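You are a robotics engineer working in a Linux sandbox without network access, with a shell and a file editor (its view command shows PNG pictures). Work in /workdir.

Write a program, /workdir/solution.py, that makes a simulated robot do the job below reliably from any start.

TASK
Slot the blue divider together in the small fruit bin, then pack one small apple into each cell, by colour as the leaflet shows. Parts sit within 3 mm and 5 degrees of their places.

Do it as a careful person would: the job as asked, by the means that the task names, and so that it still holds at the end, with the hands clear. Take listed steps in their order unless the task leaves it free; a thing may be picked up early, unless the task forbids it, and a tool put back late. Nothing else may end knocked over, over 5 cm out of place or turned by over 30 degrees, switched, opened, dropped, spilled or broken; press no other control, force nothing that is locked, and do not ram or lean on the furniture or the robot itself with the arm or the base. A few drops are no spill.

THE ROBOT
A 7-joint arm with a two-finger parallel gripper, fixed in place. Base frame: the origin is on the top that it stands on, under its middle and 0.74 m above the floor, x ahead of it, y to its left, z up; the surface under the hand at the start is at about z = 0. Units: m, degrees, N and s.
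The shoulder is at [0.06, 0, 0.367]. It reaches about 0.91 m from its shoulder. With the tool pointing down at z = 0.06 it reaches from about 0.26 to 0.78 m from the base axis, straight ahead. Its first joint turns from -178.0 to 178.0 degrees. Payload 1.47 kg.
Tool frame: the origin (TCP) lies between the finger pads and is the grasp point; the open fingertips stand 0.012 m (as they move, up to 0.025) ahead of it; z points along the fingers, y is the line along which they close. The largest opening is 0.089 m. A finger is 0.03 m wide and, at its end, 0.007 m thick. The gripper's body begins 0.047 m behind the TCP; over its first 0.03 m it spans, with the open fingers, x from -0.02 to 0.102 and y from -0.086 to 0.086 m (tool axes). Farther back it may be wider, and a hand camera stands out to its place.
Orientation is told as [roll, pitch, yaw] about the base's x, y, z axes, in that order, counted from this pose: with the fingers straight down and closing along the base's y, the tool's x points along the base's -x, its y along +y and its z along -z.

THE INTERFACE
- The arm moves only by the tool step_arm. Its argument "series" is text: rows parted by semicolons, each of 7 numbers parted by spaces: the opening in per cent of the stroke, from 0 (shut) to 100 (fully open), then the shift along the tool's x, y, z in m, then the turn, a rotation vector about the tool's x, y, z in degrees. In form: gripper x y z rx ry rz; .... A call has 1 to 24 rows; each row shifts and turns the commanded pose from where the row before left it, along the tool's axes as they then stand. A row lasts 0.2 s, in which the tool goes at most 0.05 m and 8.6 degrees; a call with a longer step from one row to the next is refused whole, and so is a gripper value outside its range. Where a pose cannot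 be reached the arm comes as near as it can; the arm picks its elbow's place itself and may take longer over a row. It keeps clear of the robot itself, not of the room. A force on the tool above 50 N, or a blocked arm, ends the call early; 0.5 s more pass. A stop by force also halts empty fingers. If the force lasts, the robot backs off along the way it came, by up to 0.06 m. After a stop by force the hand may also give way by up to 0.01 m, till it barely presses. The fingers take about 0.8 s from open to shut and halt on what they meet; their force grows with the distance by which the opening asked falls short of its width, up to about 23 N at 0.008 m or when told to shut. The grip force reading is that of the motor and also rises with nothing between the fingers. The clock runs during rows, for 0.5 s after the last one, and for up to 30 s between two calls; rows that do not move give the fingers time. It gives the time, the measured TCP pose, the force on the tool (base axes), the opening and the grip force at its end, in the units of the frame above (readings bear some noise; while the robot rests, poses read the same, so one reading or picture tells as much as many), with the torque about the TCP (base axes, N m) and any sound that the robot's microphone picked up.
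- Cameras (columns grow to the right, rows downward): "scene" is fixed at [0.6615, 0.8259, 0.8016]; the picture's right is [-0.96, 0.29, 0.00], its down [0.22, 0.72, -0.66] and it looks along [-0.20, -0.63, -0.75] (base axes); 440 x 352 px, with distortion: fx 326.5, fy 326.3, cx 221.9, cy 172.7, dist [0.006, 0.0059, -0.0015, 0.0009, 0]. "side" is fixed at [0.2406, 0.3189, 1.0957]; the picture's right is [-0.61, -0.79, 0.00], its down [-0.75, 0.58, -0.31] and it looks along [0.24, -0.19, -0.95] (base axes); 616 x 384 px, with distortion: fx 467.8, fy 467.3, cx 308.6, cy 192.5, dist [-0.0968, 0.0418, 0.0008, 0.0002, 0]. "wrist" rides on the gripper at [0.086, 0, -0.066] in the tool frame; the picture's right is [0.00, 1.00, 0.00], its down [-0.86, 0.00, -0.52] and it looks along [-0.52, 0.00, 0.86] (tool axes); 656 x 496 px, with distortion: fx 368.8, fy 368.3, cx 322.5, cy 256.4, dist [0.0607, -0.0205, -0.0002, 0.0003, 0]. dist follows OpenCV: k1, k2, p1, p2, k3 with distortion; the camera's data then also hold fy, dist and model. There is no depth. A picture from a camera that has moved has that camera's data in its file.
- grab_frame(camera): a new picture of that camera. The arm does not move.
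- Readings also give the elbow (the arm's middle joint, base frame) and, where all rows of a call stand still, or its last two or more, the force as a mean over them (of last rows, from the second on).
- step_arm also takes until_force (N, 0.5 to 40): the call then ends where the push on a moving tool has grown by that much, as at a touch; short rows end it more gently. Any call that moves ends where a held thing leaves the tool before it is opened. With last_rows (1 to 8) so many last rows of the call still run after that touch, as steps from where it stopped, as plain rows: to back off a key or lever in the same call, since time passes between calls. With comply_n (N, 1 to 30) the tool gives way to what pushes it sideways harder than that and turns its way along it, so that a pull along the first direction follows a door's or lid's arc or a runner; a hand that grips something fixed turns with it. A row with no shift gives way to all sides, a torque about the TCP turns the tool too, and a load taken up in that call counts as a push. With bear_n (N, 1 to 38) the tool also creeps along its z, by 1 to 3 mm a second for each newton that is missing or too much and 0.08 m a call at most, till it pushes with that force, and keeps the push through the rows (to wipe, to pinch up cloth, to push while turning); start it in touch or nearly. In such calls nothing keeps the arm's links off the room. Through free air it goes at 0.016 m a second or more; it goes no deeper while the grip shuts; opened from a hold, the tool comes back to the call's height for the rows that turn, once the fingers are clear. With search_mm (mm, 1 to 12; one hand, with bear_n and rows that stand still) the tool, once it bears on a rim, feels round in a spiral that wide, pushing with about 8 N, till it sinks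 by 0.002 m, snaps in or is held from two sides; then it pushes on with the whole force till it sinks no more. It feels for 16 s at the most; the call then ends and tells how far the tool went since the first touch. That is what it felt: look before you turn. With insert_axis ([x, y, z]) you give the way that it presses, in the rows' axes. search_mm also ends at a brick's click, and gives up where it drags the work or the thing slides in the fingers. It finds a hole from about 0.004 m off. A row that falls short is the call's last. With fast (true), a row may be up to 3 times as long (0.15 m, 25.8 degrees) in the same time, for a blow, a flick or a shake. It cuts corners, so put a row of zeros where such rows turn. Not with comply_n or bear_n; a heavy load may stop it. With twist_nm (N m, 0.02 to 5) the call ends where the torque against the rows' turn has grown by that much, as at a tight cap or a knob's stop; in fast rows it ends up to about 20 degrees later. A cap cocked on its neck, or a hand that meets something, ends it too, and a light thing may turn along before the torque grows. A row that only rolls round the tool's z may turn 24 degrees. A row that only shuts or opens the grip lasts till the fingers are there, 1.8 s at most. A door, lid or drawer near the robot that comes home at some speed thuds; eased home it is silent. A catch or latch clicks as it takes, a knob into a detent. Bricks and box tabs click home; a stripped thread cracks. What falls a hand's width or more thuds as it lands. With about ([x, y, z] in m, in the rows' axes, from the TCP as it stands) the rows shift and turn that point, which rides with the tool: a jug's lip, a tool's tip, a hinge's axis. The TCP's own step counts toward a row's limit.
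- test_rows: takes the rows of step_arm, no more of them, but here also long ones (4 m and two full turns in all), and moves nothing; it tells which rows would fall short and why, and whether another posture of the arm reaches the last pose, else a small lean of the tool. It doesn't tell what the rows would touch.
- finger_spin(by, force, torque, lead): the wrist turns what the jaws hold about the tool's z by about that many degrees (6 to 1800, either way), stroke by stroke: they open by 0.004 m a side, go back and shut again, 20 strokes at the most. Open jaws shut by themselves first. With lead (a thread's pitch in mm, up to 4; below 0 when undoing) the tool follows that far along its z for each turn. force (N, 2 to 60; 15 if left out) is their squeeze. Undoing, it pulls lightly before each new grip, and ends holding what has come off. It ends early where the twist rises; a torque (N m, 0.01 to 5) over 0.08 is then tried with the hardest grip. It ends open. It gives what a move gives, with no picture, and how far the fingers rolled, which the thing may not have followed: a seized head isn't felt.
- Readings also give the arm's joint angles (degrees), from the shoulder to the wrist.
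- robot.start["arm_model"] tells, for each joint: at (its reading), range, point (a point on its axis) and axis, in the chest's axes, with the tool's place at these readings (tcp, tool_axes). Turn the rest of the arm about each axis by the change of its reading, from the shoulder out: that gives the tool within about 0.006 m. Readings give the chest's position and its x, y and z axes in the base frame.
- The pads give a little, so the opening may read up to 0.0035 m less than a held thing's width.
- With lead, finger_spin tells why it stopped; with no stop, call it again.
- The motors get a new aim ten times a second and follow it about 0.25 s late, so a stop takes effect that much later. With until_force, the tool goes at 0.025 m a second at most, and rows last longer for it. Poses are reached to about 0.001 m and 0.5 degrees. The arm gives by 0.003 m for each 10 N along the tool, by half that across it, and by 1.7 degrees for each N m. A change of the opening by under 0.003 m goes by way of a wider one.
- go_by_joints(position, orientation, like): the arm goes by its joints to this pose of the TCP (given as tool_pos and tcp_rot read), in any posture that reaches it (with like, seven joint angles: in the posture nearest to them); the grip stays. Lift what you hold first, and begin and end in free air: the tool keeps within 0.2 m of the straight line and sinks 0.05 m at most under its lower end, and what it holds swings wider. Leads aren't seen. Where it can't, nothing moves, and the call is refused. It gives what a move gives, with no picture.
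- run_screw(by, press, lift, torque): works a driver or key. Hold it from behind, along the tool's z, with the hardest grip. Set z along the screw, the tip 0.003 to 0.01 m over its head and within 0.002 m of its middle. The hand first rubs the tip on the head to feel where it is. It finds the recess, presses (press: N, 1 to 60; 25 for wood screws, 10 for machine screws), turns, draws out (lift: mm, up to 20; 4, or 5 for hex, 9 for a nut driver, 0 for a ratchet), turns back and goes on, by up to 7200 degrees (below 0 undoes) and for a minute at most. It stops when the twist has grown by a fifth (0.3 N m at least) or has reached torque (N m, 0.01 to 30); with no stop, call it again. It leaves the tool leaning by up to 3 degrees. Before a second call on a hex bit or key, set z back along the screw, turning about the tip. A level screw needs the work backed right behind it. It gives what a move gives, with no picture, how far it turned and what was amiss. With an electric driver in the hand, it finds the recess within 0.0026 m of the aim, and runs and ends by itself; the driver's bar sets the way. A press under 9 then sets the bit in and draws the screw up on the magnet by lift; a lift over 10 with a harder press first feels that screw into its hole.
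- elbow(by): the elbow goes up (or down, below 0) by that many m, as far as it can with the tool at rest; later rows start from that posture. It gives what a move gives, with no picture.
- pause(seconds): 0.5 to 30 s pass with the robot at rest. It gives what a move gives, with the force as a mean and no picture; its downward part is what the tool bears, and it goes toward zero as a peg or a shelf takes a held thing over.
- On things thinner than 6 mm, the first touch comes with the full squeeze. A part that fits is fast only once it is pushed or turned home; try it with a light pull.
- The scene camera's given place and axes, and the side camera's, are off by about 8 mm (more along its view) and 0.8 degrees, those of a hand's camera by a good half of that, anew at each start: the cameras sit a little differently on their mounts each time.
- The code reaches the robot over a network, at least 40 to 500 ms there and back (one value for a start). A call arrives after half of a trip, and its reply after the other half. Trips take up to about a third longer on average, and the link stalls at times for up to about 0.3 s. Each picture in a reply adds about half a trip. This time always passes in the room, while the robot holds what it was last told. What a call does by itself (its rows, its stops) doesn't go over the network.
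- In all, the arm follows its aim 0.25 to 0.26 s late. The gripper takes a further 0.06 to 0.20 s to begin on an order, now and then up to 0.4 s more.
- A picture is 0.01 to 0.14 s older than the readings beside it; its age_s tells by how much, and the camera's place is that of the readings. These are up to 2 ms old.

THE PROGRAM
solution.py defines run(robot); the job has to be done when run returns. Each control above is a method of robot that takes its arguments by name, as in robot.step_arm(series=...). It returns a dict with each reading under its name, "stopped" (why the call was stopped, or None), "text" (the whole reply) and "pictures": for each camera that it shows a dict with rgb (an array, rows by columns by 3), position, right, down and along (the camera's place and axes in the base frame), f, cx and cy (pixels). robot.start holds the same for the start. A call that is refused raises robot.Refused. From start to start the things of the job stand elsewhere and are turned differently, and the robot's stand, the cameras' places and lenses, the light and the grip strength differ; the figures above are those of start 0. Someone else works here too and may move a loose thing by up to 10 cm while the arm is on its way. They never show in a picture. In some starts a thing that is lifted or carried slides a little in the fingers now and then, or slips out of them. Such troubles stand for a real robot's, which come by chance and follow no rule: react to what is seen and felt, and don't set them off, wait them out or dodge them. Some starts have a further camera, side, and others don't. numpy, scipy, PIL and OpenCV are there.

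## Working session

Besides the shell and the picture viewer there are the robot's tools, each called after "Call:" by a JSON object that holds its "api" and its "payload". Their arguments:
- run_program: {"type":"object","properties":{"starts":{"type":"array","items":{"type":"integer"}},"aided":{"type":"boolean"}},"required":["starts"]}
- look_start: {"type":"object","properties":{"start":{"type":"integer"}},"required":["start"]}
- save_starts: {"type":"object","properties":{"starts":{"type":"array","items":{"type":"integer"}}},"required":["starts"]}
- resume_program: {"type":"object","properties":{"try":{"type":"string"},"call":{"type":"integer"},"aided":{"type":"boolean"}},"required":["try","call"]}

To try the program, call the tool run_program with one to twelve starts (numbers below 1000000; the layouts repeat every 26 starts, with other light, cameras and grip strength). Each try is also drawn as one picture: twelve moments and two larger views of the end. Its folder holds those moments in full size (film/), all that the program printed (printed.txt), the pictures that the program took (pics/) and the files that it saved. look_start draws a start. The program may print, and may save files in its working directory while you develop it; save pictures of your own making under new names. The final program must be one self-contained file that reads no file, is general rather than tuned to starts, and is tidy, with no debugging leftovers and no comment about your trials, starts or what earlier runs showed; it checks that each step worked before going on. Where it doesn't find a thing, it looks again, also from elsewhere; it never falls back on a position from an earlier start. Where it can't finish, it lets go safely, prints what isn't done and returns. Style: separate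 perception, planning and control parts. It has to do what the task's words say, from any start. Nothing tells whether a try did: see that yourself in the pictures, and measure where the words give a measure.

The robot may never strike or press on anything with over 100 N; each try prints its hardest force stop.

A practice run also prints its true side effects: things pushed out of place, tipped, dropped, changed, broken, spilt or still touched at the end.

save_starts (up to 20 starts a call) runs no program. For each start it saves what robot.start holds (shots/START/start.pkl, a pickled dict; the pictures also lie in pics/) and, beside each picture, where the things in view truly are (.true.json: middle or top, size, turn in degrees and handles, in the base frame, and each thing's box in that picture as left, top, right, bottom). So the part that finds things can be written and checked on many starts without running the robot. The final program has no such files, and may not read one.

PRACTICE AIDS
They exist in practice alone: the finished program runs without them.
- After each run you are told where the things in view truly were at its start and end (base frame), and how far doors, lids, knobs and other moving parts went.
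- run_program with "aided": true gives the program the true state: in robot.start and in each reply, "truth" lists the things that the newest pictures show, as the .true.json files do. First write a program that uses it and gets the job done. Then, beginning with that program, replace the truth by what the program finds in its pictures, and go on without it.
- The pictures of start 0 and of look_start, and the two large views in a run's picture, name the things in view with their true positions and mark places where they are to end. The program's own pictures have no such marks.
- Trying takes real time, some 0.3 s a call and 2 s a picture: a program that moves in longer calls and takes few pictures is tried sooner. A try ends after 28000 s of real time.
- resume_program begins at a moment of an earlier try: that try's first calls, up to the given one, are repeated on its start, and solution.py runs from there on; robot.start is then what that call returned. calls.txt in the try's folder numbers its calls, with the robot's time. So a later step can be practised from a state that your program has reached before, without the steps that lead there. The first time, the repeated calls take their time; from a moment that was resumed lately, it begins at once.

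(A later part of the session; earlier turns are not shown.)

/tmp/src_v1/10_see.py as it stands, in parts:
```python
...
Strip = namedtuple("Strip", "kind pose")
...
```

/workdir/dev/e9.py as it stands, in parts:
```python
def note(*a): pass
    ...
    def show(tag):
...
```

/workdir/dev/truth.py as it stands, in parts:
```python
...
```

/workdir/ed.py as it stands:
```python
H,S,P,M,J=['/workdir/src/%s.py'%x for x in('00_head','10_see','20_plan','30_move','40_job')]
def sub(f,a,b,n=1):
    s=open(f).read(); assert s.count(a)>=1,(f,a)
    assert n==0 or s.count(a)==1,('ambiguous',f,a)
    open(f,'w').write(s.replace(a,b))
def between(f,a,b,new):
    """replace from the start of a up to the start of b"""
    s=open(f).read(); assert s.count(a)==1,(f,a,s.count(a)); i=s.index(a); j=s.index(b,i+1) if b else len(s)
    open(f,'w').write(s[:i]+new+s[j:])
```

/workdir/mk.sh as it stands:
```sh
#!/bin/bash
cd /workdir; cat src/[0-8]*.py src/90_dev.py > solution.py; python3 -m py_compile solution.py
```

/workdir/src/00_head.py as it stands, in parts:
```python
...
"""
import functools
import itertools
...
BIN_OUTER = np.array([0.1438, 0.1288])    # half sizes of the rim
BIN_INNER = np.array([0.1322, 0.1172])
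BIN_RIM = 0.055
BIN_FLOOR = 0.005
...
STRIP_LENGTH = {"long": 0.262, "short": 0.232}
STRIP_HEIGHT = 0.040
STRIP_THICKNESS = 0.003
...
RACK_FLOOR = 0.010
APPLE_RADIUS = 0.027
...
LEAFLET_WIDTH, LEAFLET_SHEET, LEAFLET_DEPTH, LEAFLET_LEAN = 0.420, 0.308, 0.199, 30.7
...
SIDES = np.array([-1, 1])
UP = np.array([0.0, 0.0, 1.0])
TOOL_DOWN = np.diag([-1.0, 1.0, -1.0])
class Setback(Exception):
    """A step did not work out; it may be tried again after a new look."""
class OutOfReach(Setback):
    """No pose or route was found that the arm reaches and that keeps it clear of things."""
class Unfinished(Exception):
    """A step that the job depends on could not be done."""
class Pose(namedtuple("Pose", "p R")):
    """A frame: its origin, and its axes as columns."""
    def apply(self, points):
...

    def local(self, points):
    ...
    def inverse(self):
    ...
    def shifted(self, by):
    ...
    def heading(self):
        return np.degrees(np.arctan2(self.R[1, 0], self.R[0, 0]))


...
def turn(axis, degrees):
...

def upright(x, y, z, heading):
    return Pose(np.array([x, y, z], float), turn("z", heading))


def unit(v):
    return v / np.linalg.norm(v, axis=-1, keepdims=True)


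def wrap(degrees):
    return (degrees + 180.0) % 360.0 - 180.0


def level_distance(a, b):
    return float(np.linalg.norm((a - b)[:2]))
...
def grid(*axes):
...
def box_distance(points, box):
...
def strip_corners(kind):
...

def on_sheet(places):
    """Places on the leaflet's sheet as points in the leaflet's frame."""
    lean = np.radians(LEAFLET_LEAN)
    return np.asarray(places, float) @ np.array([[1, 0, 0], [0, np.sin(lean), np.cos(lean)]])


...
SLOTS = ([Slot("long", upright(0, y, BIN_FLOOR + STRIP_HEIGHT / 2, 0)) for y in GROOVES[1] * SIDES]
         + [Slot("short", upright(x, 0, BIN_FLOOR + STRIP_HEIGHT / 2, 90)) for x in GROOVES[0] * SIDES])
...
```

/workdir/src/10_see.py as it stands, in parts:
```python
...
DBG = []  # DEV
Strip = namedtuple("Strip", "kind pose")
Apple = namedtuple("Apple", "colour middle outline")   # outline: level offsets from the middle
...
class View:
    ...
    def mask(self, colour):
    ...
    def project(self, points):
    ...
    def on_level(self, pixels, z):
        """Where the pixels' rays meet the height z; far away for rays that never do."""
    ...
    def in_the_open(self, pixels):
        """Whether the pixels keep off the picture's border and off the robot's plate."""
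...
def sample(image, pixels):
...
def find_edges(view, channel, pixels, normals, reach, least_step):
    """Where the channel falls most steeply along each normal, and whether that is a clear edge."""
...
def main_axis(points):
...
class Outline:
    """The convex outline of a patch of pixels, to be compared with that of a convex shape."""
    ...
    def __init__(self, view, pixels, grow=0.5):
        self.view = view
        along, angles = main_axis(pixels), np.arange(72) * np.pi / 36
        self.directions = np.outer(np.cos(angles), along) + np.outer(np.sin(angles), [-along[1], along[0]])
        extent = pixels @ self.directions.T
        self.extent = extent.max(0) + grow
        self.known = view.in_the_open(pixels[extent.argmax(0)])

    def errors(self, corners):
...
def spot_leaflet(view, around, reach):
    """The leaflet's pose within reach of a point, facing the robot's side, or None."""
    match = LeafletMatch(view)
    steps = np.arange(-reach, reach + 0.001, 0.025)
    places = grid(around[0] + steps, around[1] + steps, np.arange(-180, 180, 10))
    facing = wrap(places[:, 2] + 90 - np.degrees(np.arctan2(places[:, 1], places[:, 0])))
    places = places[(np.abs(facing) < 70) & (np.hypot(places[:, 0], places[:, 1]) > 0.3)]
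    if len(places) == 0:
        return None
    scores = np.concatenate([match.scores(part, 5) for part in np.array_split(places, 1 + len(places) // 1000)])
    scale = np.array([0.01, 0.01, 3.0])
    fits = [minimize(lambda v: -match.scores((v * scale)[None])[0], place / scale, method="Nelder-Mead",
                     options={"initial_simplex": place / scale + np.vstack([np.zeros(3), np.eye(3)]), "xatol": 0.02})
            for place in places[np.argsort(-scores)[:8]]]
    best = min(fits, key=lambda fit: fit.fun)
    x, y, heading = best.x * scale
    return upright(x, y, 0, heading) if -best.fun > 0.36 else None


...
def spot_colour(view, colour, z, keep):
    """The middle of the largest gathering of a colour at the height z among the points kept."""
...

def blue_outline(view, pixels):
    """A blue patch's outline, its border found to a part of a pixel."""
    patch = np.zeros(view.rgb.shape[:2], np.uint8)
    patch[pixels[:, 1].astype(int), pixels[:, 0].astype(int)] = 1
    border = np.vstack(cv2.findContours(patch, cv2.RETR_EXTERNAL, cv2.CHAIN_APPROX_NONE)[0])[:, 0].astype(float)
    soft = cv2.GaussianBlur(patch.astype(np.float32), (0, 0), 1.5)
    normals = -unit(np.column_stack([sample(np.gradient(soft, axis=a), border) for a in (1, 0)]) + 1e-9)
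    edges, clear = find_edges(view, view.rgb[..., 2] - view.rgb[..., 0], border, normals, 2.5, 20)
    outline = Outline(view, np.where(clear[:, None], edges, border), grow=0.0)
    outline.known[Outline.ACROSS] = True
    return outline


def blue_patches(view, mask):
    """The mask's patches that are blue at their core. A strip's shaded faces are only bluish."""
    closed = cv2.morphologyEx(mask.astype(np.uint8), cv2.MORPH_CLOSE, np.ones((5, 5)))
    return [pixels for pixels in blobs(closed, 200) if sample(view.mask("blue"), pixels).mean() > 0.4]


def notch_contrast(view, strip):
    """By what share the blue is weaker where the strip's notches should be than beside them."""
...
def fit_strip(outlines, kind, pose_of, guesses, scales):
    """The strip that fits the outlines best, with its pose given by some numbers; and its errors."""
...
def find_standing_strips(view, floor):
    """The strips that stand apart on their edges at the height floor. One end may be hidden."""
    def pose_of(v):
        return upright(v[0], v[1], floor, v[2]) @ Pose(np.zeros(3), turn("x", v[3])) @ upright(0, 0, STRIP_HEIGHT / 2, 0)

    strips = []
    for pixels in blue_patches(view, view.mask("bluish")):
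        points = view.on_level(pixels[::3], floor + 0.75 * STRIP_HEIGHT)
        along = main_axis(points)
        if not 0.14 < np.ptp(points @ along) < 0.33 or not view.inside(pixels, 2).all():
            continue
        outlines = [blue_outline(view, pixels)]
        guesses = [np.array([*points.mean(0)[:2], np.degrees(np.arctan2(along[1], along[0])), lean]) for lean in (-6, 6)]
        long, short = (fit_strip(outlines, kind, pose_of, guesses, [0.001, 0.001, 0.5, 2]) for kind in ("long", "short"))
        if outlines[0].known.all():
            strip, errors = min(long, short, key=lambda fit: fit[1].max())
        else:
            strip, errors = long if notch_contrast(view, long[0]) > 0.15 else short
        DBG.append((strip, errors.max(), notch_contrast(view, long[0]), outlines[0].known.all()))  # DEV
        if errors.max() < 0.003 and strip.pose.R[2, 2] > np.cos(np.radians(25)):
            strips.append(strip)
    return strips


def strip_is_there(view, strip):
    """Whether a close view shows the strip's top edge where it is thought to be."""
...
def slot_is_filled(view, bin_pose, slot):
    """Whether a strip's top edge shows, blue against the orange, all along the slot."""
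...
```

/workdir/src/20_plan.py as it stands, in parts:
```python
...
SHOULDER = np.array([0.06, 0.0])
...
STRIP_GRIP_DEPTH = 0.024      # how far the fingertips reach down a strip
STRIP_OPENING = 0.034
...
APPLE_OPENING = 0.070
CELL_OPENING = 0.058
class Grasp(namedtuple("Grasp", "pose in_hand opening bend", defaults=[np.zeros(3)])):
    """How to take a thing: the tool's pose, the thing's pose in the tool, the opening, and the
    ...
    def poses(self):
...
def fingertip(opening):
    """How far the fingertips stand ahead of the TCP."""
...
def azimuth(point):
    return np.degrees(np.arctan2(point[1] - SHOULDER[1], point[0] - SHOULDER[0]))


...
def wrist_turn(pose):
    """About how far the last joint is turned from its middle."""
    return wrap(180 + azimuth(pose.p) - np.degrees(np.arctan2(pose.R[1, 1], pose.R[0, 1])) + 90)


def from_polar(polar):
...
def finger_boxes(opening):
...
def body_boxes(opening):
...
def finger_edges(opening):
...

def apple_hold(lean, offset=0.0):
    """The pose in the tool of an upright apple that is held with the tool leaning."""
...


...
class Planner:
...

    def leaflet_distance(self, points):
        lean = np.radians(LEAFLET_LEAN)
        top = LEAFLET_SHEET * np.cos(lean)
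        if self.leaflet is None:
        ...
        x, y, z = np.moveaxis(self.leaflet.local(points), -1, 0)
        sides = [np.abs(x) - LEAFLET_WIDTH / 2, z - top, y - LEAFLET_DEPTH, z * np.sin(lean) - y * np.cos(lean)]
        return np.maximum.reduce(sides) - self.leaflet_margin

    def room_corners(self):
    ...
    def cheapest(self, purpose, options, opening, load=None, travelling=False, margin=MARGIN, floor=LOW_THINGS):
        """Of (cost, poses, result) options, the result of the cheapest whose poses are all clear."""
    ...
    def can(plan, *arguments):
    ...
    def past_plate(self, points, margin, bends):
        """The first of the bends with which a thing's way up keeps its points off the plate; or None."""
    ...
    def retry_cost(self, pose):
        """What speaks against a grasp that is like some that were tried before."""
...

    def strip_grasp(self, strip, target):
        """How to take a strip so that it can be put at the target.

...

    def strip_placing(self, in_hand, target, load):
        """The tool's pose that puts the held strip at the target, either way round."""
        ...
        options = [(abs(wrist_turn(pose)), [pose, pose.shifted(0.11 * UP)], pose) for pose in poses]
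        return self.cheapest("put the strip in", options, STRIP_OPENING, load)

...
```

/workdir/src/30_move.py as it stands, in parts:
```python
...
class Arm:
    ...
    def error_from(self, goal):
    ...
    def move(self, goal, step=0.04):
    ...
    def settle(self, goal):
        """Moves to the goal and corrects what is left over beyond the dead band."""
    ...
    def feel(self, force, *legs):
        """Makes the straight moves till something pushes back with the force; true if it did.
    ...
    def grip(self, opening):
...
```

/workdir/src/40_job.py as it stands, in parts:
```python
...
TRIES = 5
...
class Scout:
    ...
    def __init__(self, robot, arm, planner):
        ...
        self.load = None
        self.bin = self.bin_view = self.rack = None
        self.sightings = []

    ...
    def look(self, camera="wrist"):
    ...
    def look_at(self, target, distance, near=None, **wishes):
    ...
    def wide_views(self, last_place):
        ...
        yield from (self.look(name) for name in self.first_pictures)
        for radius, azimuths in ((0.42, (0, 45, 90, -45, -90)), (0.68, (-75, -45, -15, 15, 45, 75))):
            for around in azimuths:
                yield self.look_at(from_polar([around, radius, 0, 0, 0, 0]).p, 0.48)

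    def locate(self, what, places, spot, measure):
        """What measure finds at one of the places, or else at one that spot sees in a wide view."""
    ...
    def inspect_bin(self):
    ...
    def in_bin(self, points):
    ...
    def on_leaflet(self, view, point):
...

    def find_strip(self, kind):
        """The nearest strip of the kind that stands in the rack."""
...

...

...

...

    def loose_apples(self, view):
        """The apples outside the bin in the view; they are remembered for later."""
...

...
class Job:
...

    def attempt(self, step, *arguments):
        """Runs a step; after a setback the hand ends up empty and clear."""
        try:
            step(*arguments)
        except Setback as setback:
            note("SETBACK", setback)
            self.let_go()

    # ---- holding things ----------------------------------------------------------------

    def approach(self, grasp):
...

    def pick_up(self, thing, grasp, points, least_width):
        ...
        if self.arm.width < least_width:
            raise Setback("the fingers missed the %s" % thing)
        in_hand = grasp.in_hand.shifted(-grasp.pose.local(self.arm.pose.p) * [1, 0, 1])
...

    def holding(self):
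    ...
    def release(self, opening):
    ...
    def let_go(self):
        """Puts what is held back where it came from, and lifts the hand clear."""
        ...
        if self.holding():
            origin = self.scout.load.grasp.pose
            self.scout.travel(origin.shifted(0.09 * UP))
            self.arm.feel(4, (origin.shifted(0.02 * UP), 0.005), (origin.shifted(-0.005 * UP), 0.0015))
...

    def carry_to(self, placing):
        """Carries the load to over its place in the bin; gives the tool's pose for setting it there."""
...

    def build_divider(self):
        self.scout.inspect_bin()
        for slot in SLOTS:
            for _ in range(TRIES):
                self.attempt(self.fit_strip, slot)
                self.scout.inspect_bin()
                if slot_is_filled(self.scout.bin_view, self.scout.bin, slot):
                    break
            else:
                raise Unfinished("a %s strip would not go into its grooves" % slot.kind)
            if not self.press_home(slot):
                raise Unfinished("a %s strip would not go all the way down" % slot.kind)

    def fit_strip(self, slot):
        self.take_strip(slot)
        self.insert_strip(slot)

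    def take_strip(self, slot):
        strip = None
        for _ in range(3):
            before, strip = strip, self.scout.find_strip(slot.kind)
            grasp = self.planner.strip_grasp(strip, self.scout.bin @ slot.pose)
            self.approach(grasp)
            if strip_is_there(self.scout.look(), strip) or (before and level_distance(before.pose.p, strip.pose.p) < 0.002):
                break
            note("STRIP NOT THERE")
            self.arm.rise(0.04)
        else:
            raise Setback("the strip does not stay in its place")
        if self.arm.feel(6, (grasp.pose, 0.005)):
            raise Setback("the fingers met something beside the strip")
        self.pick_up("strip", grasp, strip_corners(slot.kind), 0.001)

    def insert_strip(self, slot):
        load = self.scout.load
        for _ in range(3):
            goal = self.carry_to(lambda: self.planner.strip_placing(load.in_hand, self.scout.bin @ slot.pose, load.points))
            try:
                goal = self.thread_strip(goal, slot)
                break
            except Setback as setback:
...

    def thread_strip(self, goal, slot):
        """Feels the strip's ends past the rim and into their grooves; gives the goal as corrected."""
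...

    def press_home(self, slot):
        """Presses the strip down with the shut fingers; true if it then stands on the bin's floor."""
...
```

View /tmp/m.png

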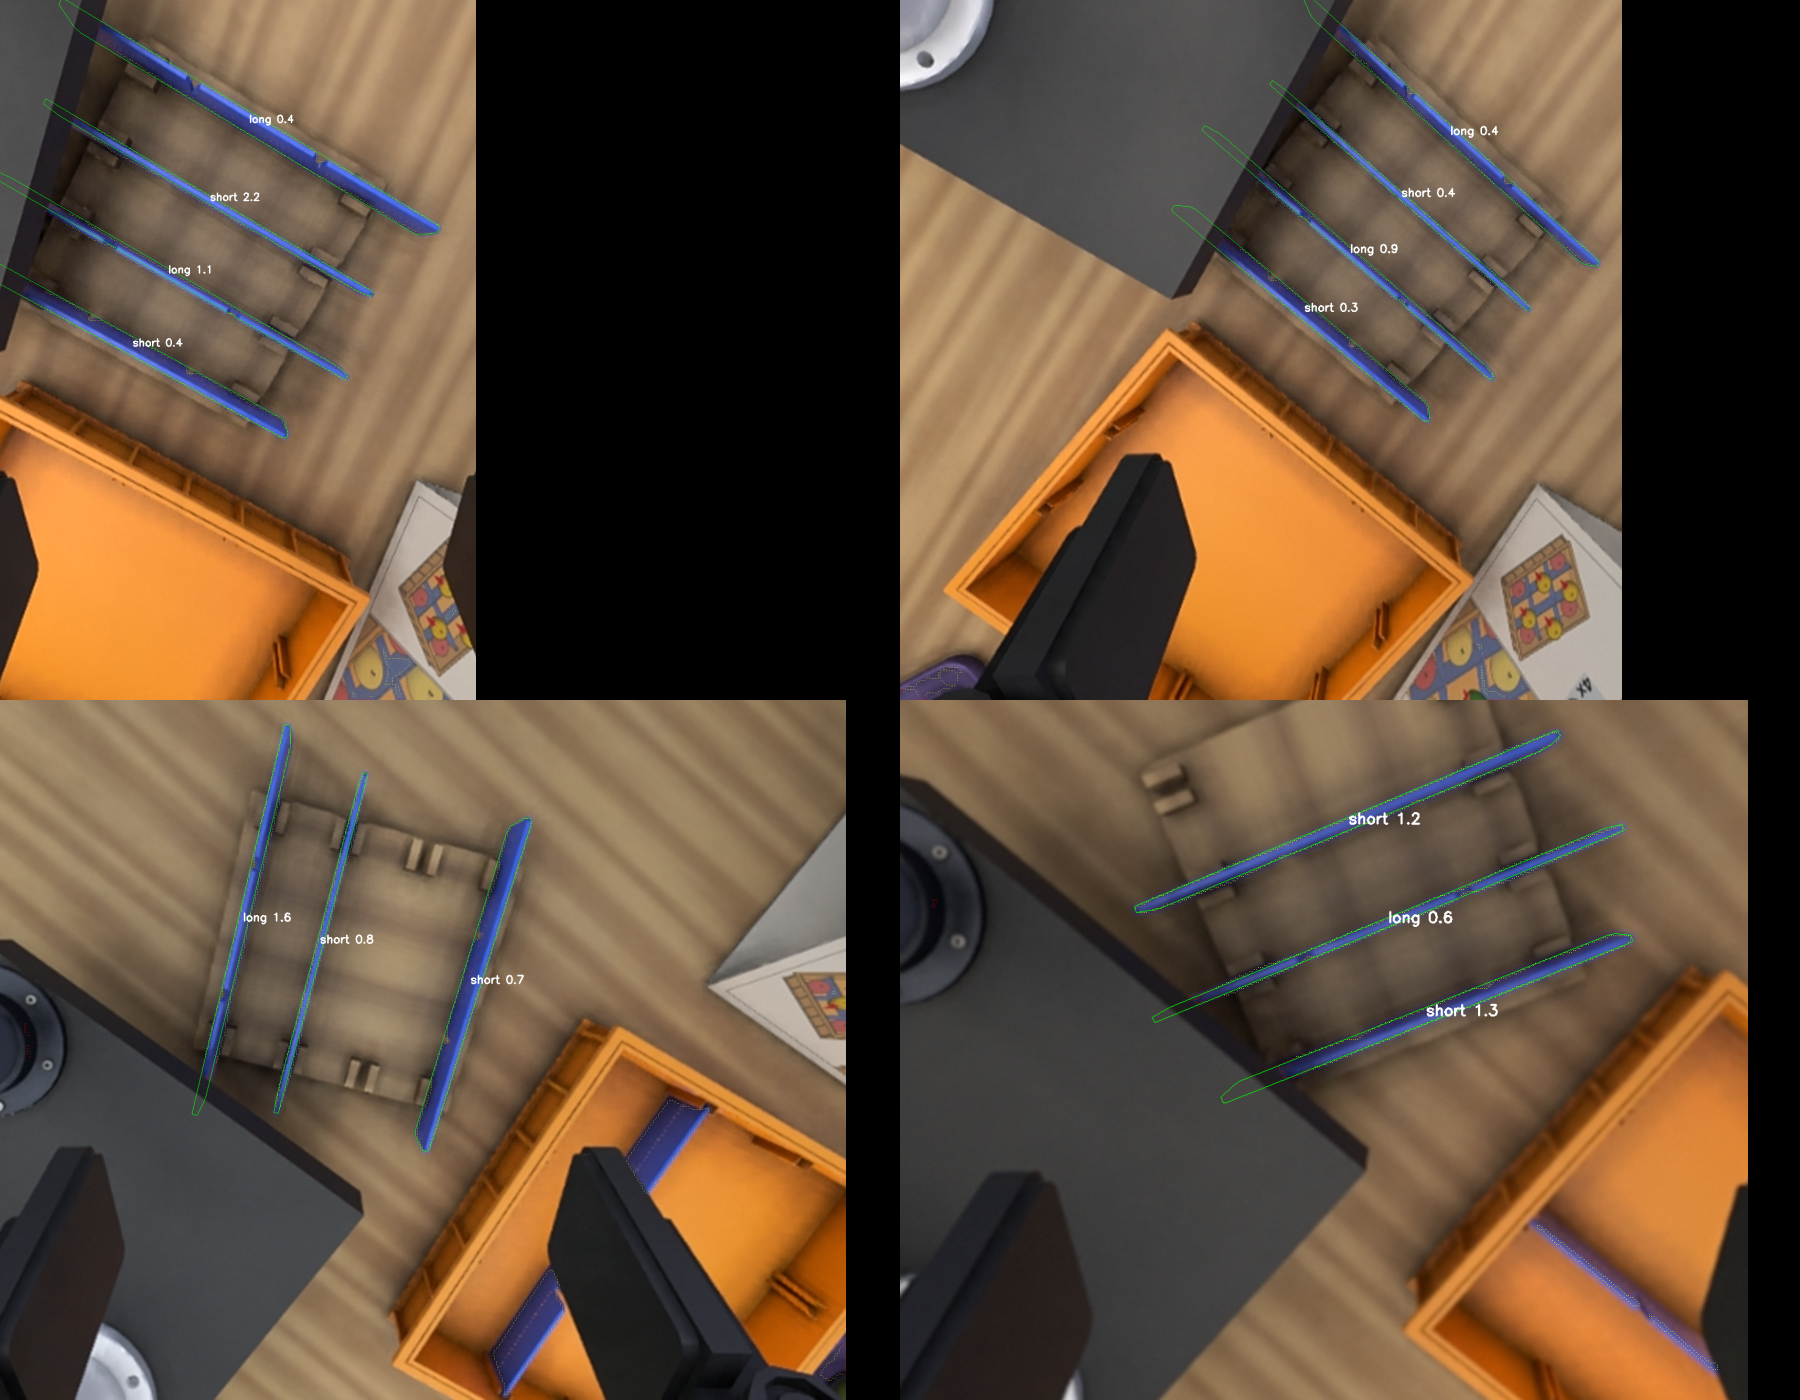

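```bash
cd /workdir && python3 - <<'E'
from ed import *
# ---------------- head
sub(H,'''def on_sheet(places):''','''def strip_face(kind):
    """Points all over a strip."""
    return grid(STRIP_LENGTH[kind] * np.linspace(-0.5, 0.5, 45), [0], STRIP_HEIGHT * np.linspace(-0.5, 0.5, 5))


def bin_walls():
    """Points all over the inner and outer faces of the bin's walls."""
    along, heights = np.linspace(-1, 1, 45), np.linspace(BIN_FLOOR, BIN_RIM, 6)
    square = np.vstack([grid(along, SIDES, heights), grid(SIDES, along, heights)])
    return np.vstack([square * [*half, 1] for half in (BIN_INNER, BIN_OUTER)])


def on_sheet(places):''')
sub(H,'''def upright(x, y, z, heading):
    return Pose(np.array([x, y, z], float), turn("z", heading))
''','''def upright(x, y, z, heading):
    return Pose(np.array([x, y, z], float), turn("z", heading))


def rolled(degrees, about=0.0):
    """A turn about the line along x at the height given."""
    return Pose(about * UP, turn("x", degrees)) @ upright(0, 0, -about, 0)


def roll_of(pose):
    """By how much the frame is turned about its x from having its y level."""
    return np.degrees(np.arctan2(pose.R[2, 1], pose.R[2, 2]))
''')
# ---------------- see
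sub(S,'''Strip = namedtuple("Strip", "kind pose")''','''Strip = namedtuple("Strip", "kind pose stray", defaults=[False])   # stray: not standing in the rack''')
between(S,'def blue_outline','def blue_patches','''def blue_outline(view, pixels, covered=None):
    """A blue patch's outline, its border found to a part of a pixel."""
    patch = np.zeros(view.rgb.shape[:2], np.uint8)
    patch[pixels[:, 1].astype(int), pixels[:, 0].astype(int)] = 1
    border = np.vstack(cv2.findContours(patch, cv2.RETR_EXTERNAL, cv2.CHAIN_APPROX_NONE)[0])[:, 0].astype(float)
    soft = cv2.GaussianBlur(patch.astype(np.float32), (0, 0), 1.5)
    normals = -unit(np.column_stack([sample(np.gradient(soft, axis=a), border) for a in (1, 0)]) + 1e-9)
    edges, clear = find_edges(view, view.rgb[..., 2] - view.rgb[..., 0], border, normals, 2.5, 20)
    outline = Outline(view, np.where(clear[:, None], edges, border), grow=0.0)
    outline.known[Outline.ACROSS] = True
    if covered is not None:
        outline.known &= sample(cv2.dilate(covered, np.ones((7, 7))), outline.extremes) == 0
    return outline


''')
sub(S,'''        self.known = view.in_the_open(pixels[extent.argmax(0)])
''','''        self.extremes = pixels[extent.argmax(0)]
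        self.known = view.in_the_open(self.extremes)
''')
sub(S,'''        return upright(v[0], v[1], floor, v[2]) @ Pose(np.zeros(3), turn("x", v[3])) @ upright(0, 0, STRIP_HEIGHT / 2, 0)
''','''        return upright(v[0], v[1], floor + STRIP_HEIGHT / 2, v[2]) @ rolled(v[3], -STRIP_HEIGHT / 2)
''')
sub(S,'''        guesses = [np.array([*points.mean(0)[:2], np.degrees(np.arctan2(along[1], along[0])), lean]) for lean in (-6, 6)]
''','''        guesses = [np.array([*points.mean(0)[:2], bearing(along), lean]) for lean in (-6, 6)]
''')
sub(H,'''def wrap(degrees):''','''def bearing(v):
    return np.degrees(np.arctan2(v[1], v[0]))


def wrap(degrees):''')
sub(H,'''        return np.degrees(np.arctan2(self.R[1, 0], self.R[0, 0]))''','''        return bearing(self.R[:, 0])''')
sub(P,'''    return np.degrees(np.arctan2(point[1] - SHOULDER[1], point[0] - SHOULDER[0]))''','''    return bearing(point[:2] - SHOULDER)''')
sub(P,'''np.degrees(np.arctan2(pose.R[1, 1], pose.R[0, 1]))''','''bearing(pose.R[:, 1])''')
sub(S,'''np.degrees(np.arctan2(places[:, 1], places[:, 0])))''','''bearing(places.T))''')
sub(S,'''        if errors.max() < 0.003 and strip.pose.R[2, 2] > np.cos(np.radians(25)):
            strips.append(strip)
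    return strips
''','''        _, aside, above = strip.pose.local(view.camera.p)
        if errors.max() < 0.003 and abs(roll_of(strip.pose)) < 20 and abs(aside) < 0.6 * above:
            strips.append(strip)
    return strips


def stray_outline(view, known, keep):
    """The outline of the blue that the known strips do not account for, among the points kept; or None."""
    covered = np.zeros(view.rgb.shape[:2], np.uint8)
    for strip in known:
        pixels = view.project(strip.pose.apply(strip_face(strip.kind)[:, None] * 1.03 + grid([0], 0.006 * SIDES, [0])))
        cv2.fillConvexPoly(covered, cv2.convexHull(np.round(pixels.reshape(-1, 2)).astype(np.int32)), 1)
    patches = [pixels for pixels in blue_patches(view, view.mask("bluish") > covered)
               if keep(view.on_level(pixels.mean(0), BIN_RIM / 2)).all()]
    if not patches:
        return None
    return blue_outline(view, np.vstack([pixels for pixels in patches if len(pixels) > 0.12 * len(patches[0])]), covered)


def stray_place(outline):
    """The rough middle and heading of the strip that an outline may show."""
    ends = outline.view.on_level(outline.extremes, BIN_RIM / 2)
    along = main_axis(ends)
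    return upright(*(ends[(ends @ along).argmin()] + ends[(ends @ along).argmax()]) / 2, bearing(along))


def fit_stray_strip(outlines, kind):
    """The strip, in any pose, that the outlines from several views show; or None.

    Its frame is so chosen that its top edge leans or lies towards -y.
    """
    def pose_of(v):
        return Pose(v[:3], turn("z", v[3]) @ turn("y", v[4]) @ turn("x", v[5]))

    rough = stray_place(outlines[0])
    guesses = [np.array([*rough.p, rough.heading, 0, roll]) for roll in (30, 90, 150)]
    strip, errors = fit_strip(outlines, kind, pose_of, guesses, [0.001, 0.001, 0.002, 0.5, 1, 3])
    note("  stray fit", kind, strip.pose.p, round(strip.pose.heading, 1), "pitch", round(-57.3 * strip.pose.R[2, 0], 1), "roll", round(roll_of(strip.pose), 1), np.percentile(errors, [50, 80, 100]) * 1000)
    if np.percentile(errors, 80) > 0.002:
        return None
    pose = max((strip.pose @ rolled(over) for over in (0, 180)),
               key=lambda pose: sum(notch_contrast(outline.view, Strip(kind, pose)) for outline in outlines))
    return Strip(kind, pose @ upright(0, 0, 0, 180 * (roll_of(pose) < 0)), True)
''')
# ---------------- plan
sub(P,'''        return np.maximum.reduce(sides) - self.leaflet_margin
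''','''        return np.minimum(np.maximum.reduce(sides) - self.leaflet_margin, LEAFLET_DEPTH - 0.05 - y)
''')
sub(P,'''    def leaflet_distance(self, points):
''','''    def leaflet_distance(self, points):
        """How far the points keep from the leaflet and from the unseen room behind it."""
''')
sub(P,'''def apple_hold(''','''def hand_room(poses, opening, clutter):
    """How far the hand keeps from the table and from the clutter's points in all of the poses."""
    clutter = clutter[np.linalg.norm(clutter - poses[0].p, axis=1) < 0.16]
    points = np.vstack([pose.local(clutter) for pose in poses] + [[9, 9, 9]])
    gaps = [box_distance(points, box).min() for box in finger_boxes(opening) + body_boxes(opening)]
    return min(*gaps, poses[0].apply(finger_edges(opening))[:, 2].min())


def strip_hold(offset=0.0, lean=0.0):
    """The pose in the tool of a strip that is held by its top edge, off its middle and leaning along it."""
    reach = STRIP_GRIP_DEPTH / 2
    hand = Pose(np.array([offset, 0, reach]), turn("y", lean) @ TOOL_DOWN) @ upright(0, 0, reach - fingertip(0), 0)
    return hand.inverse() @ upright(0, 0, STRIP_GRIP_DEPTH - STRIP_HEIGHT / 2, 0)


def apple_hold(''')
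between(P,'    def strip_grasp(','    def strip_placing(','''    def slide_past_plate(self, strip):
        """The shift along itself that a strip needs before it can go up past the plate."""
        slides = [by * side * strip.pose.R[:, 0] + min(by, 0.005) * UP for by in np.arange(0, 0.13, 0.005) for side in SIDES]
        bend = self.past_plate(strip.pose.apply(strip_face(strip.kind)), 0.006, slides)
        if bend is None:
            raise OutOfReach("the strip is under the plate")
        return bend

    def strip_grasp(self, strip, target):
        """How to take a strip from the rack so that it can be put at the target.

        To reach far, the tool leans along the strip or grips a long one off its middle. It leans
        across the strip only where that is not enough.
        """
        bend, options = self.slide_past_plate(strip), []
        hinge = strip.pose.apply([0, 0, STRIP_HEIGHT / 2]) - STRIP_GRIP_DEPTH * UP
        offsets = (0, -0.03, 0.03, -0.06, 0.06) if strip.kind == "long" else (0,)
        for offset, along in itertools.product(offsets, range(-36, 37, 6)):
            in_hand = strip_hold(offset, along)
            if not self.can(self.strip_placing, in_hand, strip.kind, target):
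                continue
            for half_turn, across in itertools.product((0, 180), range(-40, 41, 2)):
                leaning = upright(*hinge, strip.pose.heading + half_turn) @ rolled(across)
                pose = leaning @ upright(0, 0, STRIP_GRIP_DEPTH - STRIP_HEIGHT / 2, 0) @ in_hand.inverse()
                if across * (pose.R[:2, 1] @ (hinge[:2] - SHOULDER)) < 0:
                    continue
                grasp = Grasp(pose, in_hand, STRIP_OPENING, bend)
                cost = 4 * abs(across) + abs(along) + 500 * abs(offset) + 0.02 * abs(wrist_turn(pose))
                options.append((cost + self.retry_cost(pose), grasp.poses, grasp))
        return self.cheapest("take the strip", options, STRIP_OPENING, floor=RACK_FLOOR + STRIP_HEIGHT)

    def scoop_grasp(self, strip, target, clutter):
        """How to take a stray strip by its top edge.

        One finger goes under that edge, and rolls the strip up about the other edge as it closes.
        """
        roll, bend, options = roll_of(strip.pose), self.slide_past_plate(strip), []
        for offset in (0, -0.02, 0.02, -0.06, 0.06) if strip.kind == "long" else (0,):
            in_hand = strip_hold(offset)
            if not self.can(self.strip_placing, in_hand, strip.kind, target):
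                continue
            for half_turn, rise in itertools.product((0, 180), range(0, 46, 5)):
                pose = strip.pose @ rolled(-rise, -STRIP_HEIGHT / 2) @ upright(0, 0, 0, half_turn) @ in_hand.inverse()
                grasp = Grasp(pose, in_hand, 0.016 + 2 * STRIP_HEIGHT * np.sin(np.radians(rise)), bend)
                if roll - rise < 56:
                    room = hand_room([pose, grasp.near], grasp.opening, clutter)
                    cost = 0.1 * rise + 100 * abs(offset) + 0.01 * abs(wrist_turn(pose)) - 1000 * min(room, 0.008)
                    options += [(cost + self.retry_cost(pose), grasp.poses, grasp)] * bool(room > 0.002)
        return self.cheapest("take the strip by its top edge", options, APPLE_OPENING, floor=0.02)

    def edge_grasp(self, strip, clutter):
        """How to take a stray strip from above, between its two long edges."""
        level, bend, options = strip.pose @ rolled(-roll_of(strip.pose)), self.slide_past_plate(strip), []
        corners = strip.pose.apply(strip_corners(strip.kind))
        for offset, half_turn, across, along in itertools.product(
                (0, -0.015, 0.015, -0.03, 0.03, -0.06, 0.06, -0.08, 0.08), (0, 180), range(-30, 31, 10), (0, -20, 20)):
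            hand = level @ upright(offset, 0, 0, half_turn) @ Pose(np.zeros(3), turn("x", across) @ TOOL_DOWN)
            _, wide, deep = hand.local(corners).max(0)
            opening = 2 * wide + 0.009
            tip = hand @ upright(0, 0, deep - STRIP_THICKNESS, 0) @ Pose(np.zeros(3), turn("y", along))
            clear = tip @ upright(0, 0, -fingertip(opening) - 0.015 * abs(np.sin(np.radians(along))), 0)
            pose = clear @ upright(0, 0, 0.008, 0)
            grasp = Grasp(pose, pose.inverse() @ strip.pose, opening, bend)
            room = hand_room([clear, grasp.near], opening, clutter)
            cost = 0.2 * abs(across) + 0.4 * abs(along) + 100 * abs(offset) + 0.01 * abs(wrist_turn(pose)) - 1000 * min(room, 0.003)
            options += [(cost + self.retry_cost(pose), grasp.poses, grasp)] * bool(room > 0)
        return self.cheapest("take the strip by its edges", options, CELL_OPENING, floor=0.02)

    def corner_placing(self, strip, in_hand, bin_pose, target, clutter):
        """The tool's pose that lays the held stray strip over a corner of the bin, ready to be scooped up."""
        options, roll = [], roll_of(strip.pose)
        corners = strip_corners(strip.kind)
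        for sides in grid(SIDES, SIDES):
            chord = bin_pose @ upright(*sides * (BIN_INNER - 0.04), BIN_RIM, bearing(sides) - 90)
            held, flat = (chord.shifted(-rolled(by).apply(corners)[:, 2].min() * UP) @ rolled(by) for by in (roll, 90))
            pose = held @ in_hand.inverse()
            room = box_distance(flat.local(clutter[clutter[:, 2] > chord.p[2] + 0.001]), (corners.min(0), corners.max(0)))
            if self.can(self.scoop_grasp, Strip(strip.kind, flat), target, clutter):
                cost = 0.01 * abs(wrist_turn(pose)) - 300 * room.min(initial=0.02)
                options.append((cost, [pose, pose.shifted(0.11 * UP)], pose))
        return self.cheapest("lay the strip down", options, CELL_OPENING, in_hand.apply(strip_face(strip.kind)))

''')
sub(P,'''    def strip_placing(self, in_hand, target, load):''','''    def strip_placing(self, in_hand, kind, target):''')
sub(P,'''options, STRIP_OPENING, load)''','''options, STRIP_OPENING, in_hand.apply(strip_corners(kind)))''')
# ---------------- job
sub(J,'''        self.bin = self.bin_view = self.rack = None
''','''        self.bin = self.bin_view = self.rack = self.strip_left_at = None
        self.racked, self.filled_slots = [], []
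''')
sub(J,'''        for radius, azimuths in ((0.42, (0, 45, 90, -45, -90)), (0.68, (-75, -45, -15, 15, 45, 75))):
            for around in azimuths:
                yield self.look_at(from_polar([around, radius, 0, 0, 0, 0]).p, 0.48)
''','''        for radius, slant, azimuths in ((0.40, 0, (0, 45, 90, -45, -90)), (0.70, 0.7, (-75, -45, -15, 15, 45, 75))):
            for around in azimuths:
                place = from_polar([around, radius, 0, 0, 0, 0]).p
                with contextlib.suppress(OutOfReach):
                    yield self.look_at(place, 0.48, facing=unit(UP - slant * turn("z", around)[:, 0]))
''')
sub(H,'import functools','import contextlib\nimport functools')
between(J,'    def find_strip(','    def loose_apples','''    def strips_in_place(self):
        return self.racked + [Strip(slot.kind, self.bin @ slot.pose) for slot in self.filled_slots]

    def clutter(self):
        """Points on the bin's walls, on the strips that are in place and on the apples."""
        parts = [strip.pose.apply(strip_face(strip.kind)) for strip in self.strips_in_place()]
        parts += [apple.middle + APPLE_RADIUS * grid([-0.7, 0, 0.7], [-0.7, 0, 0.7], [0, 1.2]) for apple in self.sightings]
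        return np.vstack([self.bin.apply(bin_walls()), *parts])

    def racked_strips(self, view):
        """The strips that the view shows standing in the rack; they are remembered for later."""
        strips = [strip for strip in find_standing_strips(view, self.bin.p[2] + RACK_FLOOR) if not self.in_bin(strip.pose.p)]
        for strip in strips:
            self.forget_strip(strip)
        self.racked += strips
        if strips:
            self.rack = np.mean([strip.pose.p for strip in self.racked], axis=0)
        note("strips", [(s.kind, s.pose.p, round(float(s.pose.heading), 1), round(roll_of(s.pose))) for s in strips])
        return strips

    def forget_strip(self, strip):
        self.racked = [other for other in self.racked if abs(strip.pose.local(other.pose.p)[1]) > 0.025]

    def stray_strip(self, kind, view, place):
        """The strip of the kind that has fallen near the place, if the view shows one; else None."""
        def outline(view, reach):
            self.loose_apples(view)
            return stray_outline(view, self.strips_in_place(), lambda points: [
                level_distance(point, place) < reach and not self.on_leaflet(view, point) for point in points])

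        first = outline(view, 0.25)
        if first is None:
            return None
        rough = stray_place(first)
        place, outlines = rough.p, []
        for slant in (0, -0.4, 0.4):
            near = from_polar([azimuth(place), 0.4, 0.3, wrap(270 + azimuth(place) - rough.heading) % 180 - 0, 0, 0])  # DEV
            outlines.append(outline(self.look_at(place, 0.34, facing=unit(UP + slant * rough.R[:, 1])), 0.15))
        outlines = [outline for outline in outlines if outline is not None]
        return fit_stray_strip(outlines, kind) if len(outlines) > 1 else None

    def find_strip(self, kind):
        """The next strip of the kind: one that fell or was laid down, or else the nearest in the rack."""
        def spot(view):
            def keep(points):
                outside = ~self.in_bin(points) & (np.hypot(points[:, 0], points[:, 1]) < 1.1)
                return outside & [not self.on_leaflet(view, point) for point in points]

            place = spot_colour(view, "blue", RACK_FLOOR + STRIP_HEIGHT / 2, keep)
            return [] if place is None else [place]

        def measure(place):
            for distance in (0.36, 0.42):
                view = self.look_at(place, distance)
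                wanted = [strip for strip in self.racked_strips(view) if strip.kind == kind]
                stray = (self.strip_left_at is not None or not wanted) and self.stray_strip(kind, view, place)
                if stray or wanted:
                    return stray or min(wanted, key=lambda strip: np.linalg.norm(strip.pose.p[:2] - SHOULDER))
                place = (spot(view) + [place])[0]
            return None

        places = [place for place in (self.strip_left_at, self.rack) if place is not None]
        return self.locate("a %s strip" % kind, places, spot, measure)

''')
sub(J,'''            near = from_polar([azimuth(place), 0.4, 0.3, wrap(270 + azimuth(place) - rough.heading) % 180 - 0, 0, 0])  # DEV
''','')
between(J,'    def attempt(','    # ---- holding','''    def attempt(self, step, *arguments):
        """Runs a step and gives its result; after a setback that is None, with the hand empty and clear."""
        try:
            return step(*arguments)
        except Setback as setback:
            note("SETBACK", setback)
            self.let_go()
            return None

''')
sub(J,'''            raise Setback("the fingers missed the %s" % thing)''','''            self.arm.grip(grasp.opening)
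            raise Setback("the fingers missed the %s" % thing)''')
sub(J,'''            origin = self.scout.load.grasp.pose
''','''            grasp = self.scout.load.grasp
            origin = grasp.pose.shifted(grasp.bend * [1, 1, 0])
''')
between(J,'    def build_divider(','    def thread_strip(','''    def build_divider(self):
        self.scout.inspect_bin()
        for slot in SLOTS:
            if not any(self.attempt(self.fill_slot, slot) for _ in range(2 * TRIES)):
                raise Unfinished("a %s strip could not be set into its grooves" % slot.kind)
            self.scout.filled_slots.append(slot)
            self.scout.strip_left_at = None

    def fill_slot(self, slot):
        """Takes the next step towards a strip in the slot; true once one stands all the way down in it."""
        if self.scout.strip_left_at is not None:
            self.scout.inspect_bin()
            if slot_is_filled(self.scout.bin_view, self.scout.bin, slot) and self.press_home(slot):
                return True
        strip = self.scout.find_strip(slot.kind)
        try:
            if not strip.stray:
                self.take_racked_strip(strip, slot)
            elif not self.take_stray_strip(strip, slot):
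                self.lay_strip_on_corner(strip, slot)
                return False
            self.insert_strip(slot)
        finally:
            self.scout.strip_left_at = self.arm.pose.p * [1, 1, 0] + BIN_RIM / 2 * UP
        self.scout.inspect_bin()
        return slot_is_filled(self.scout.bin_view, self.scout.bin, slot) and self.press_home(slot)

    def take_racked_strip(self, strip, slot):
        grasp = self.planner.strip_grasp(strip, self.scout.bin @ slot.pose)
        self.approach(grasp)
        if not strip_is_there(self.scout.look(), strip) and self.planner.retry_cost(grasp.pose) < 4:
            raise Setback("the strip is no longer in its place")
        self.pinch_strip(strip, grasp)
        self.scout.forget_strip(strip)

    def take_stray_strip(self, strip, slot):
        """Takes it by its top edge if the fingers can get at that; false if they cannot."""
        try:
            grasp = self.planner.scoop_grasp(strip, self.scout.bin @ slot.pose, self.scout.clutter())
        except OutOfReach:
            return False
        self.approach(grasp)
        self.scout.look()  # DEV
        self.pinch_strip(strip, grasp)
        return True

    def pinch_strip(self, strip, grasp):
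        if self.arm.feel(4 if strip.stray else 6, (grasp.pose, 0.005)):
            raise Setback("the fingers met something beside the strip")
        self.pick_up("strip", grasp, strip_corners(strip.kind), 0.001)

    def lay_strip_on_corner(self, strip, slot):
        """Lifts a fallen strip by its long edges and lays it where a finger can get under it."""
        grasp = self.planner.edge_grasp(strip, self.scout.clutter())
        self.approach(grasp)
        if self.arm.feel(3, (grasp.pose.shifted(-0.012 * grasp.pose.R[:, 2]), 0.005), (grasp.pose, 0.001)):
            note("touched", self.arm.error_from(grasp.pose) * [1e3, 1e3, 1e3, 1, 1, 1])
            if self.arm.error_from(grasp.pose)[2] < -0.010:
                raise Setback("the fingers met something beside the strip")
            self.arm.rise(0.001)
        self.scout.look()  # DEV
        self.pick_up("strip", grasp, strip_corners(strip.kind), 0.001)
        goal = self.carry_to(lambda: self.planner.corner_placing(
            strip, self.scout.load.in_hand, self.scout.bin, self.scout.bin @ slot.pose, self.scout.clutter()))
        self.arm.settle(goal.shifted(0.03 * UP))
        self.arm.feel(2.5, (goal.shifted(0.008 * UP), 0.004), (goal.shifted(-0.01 * UP), 0.001))
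        note("laid", self.arm.error_from(goal) * [1e3, 1e3, 1e3, 1, 1, 1], self.arm.width)
        self.release(STRIP_HEIGHT + 0.01)

    def insert_strip(self, slot):
        in_hand = self.scout.load.in_hand
        for _ in range(3):
            goal = self.carry_to(lambda: self.planner.strip_placing(in_hand, slot.kind, self.scout.bin @ slot.pose))
            try:
                goal = self.thread_strip(goal, slot)
                break
            except Setback as setback:
                note("THREADING", setback)
                if not self.holding():
                    raise
                self.arm.move(goal.shifted(0.11 * UP), 0.005)
                self.scout.inspect_bin()
        else:
            raise Setback("the strip did not enter its grooves")
        self.arm.feel(6, (goal.shifted(0.006 * UP), 0.004), (goal.shifted(-0.003 * UP), 0.002))
        note("inserted", self.arm.error_from(goal) * [1e3, 1e3, 1e3, 1, 1, 1])
        self.scout.look()  # DEV
        self.release(0.018)

''')
E
./mk.sh; grep -n "strip_placing" -r src /tmp/p1.py | cut -c1-150; python3 - <<'E'
import json,glob
f=glob.glob('/workdir/shots/24/pics/*scene.true.json') or glob.glob('/workdir/shots/*/pics/*.true.json')
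d=json.load(open(f[0])); print([t for t in (d if isinstance(d,list) else d['things']) if 'divider' in t['name']][0])
E
```

```text
src/40_job.py:428:            goal = self.carry_to(lambda: self.planner.strip_placing(in_hand, slot.kind, self.scout.bin @ slot.pose))
src/20_plan.py:344:            if not self.can(self.strip_placing, in_hand, strip.kind, target):
src/20_plan.py:364:            if not self.can(self.strip_placing, in_hand, strip.kind, target):
src/20_plan.py:407:    def strip_placing(self, in_hand, kind, target):
{'name': 'long divider strip', 'centre': [0.8, -0.273, 0.03], 'size': [0.262, 0.003, 0.04], 'yaw': -109.0, 'tilt': 0, 'foot_top_z': [0.01, 0.05], 'box': [67, 217, 104, 321]}
```

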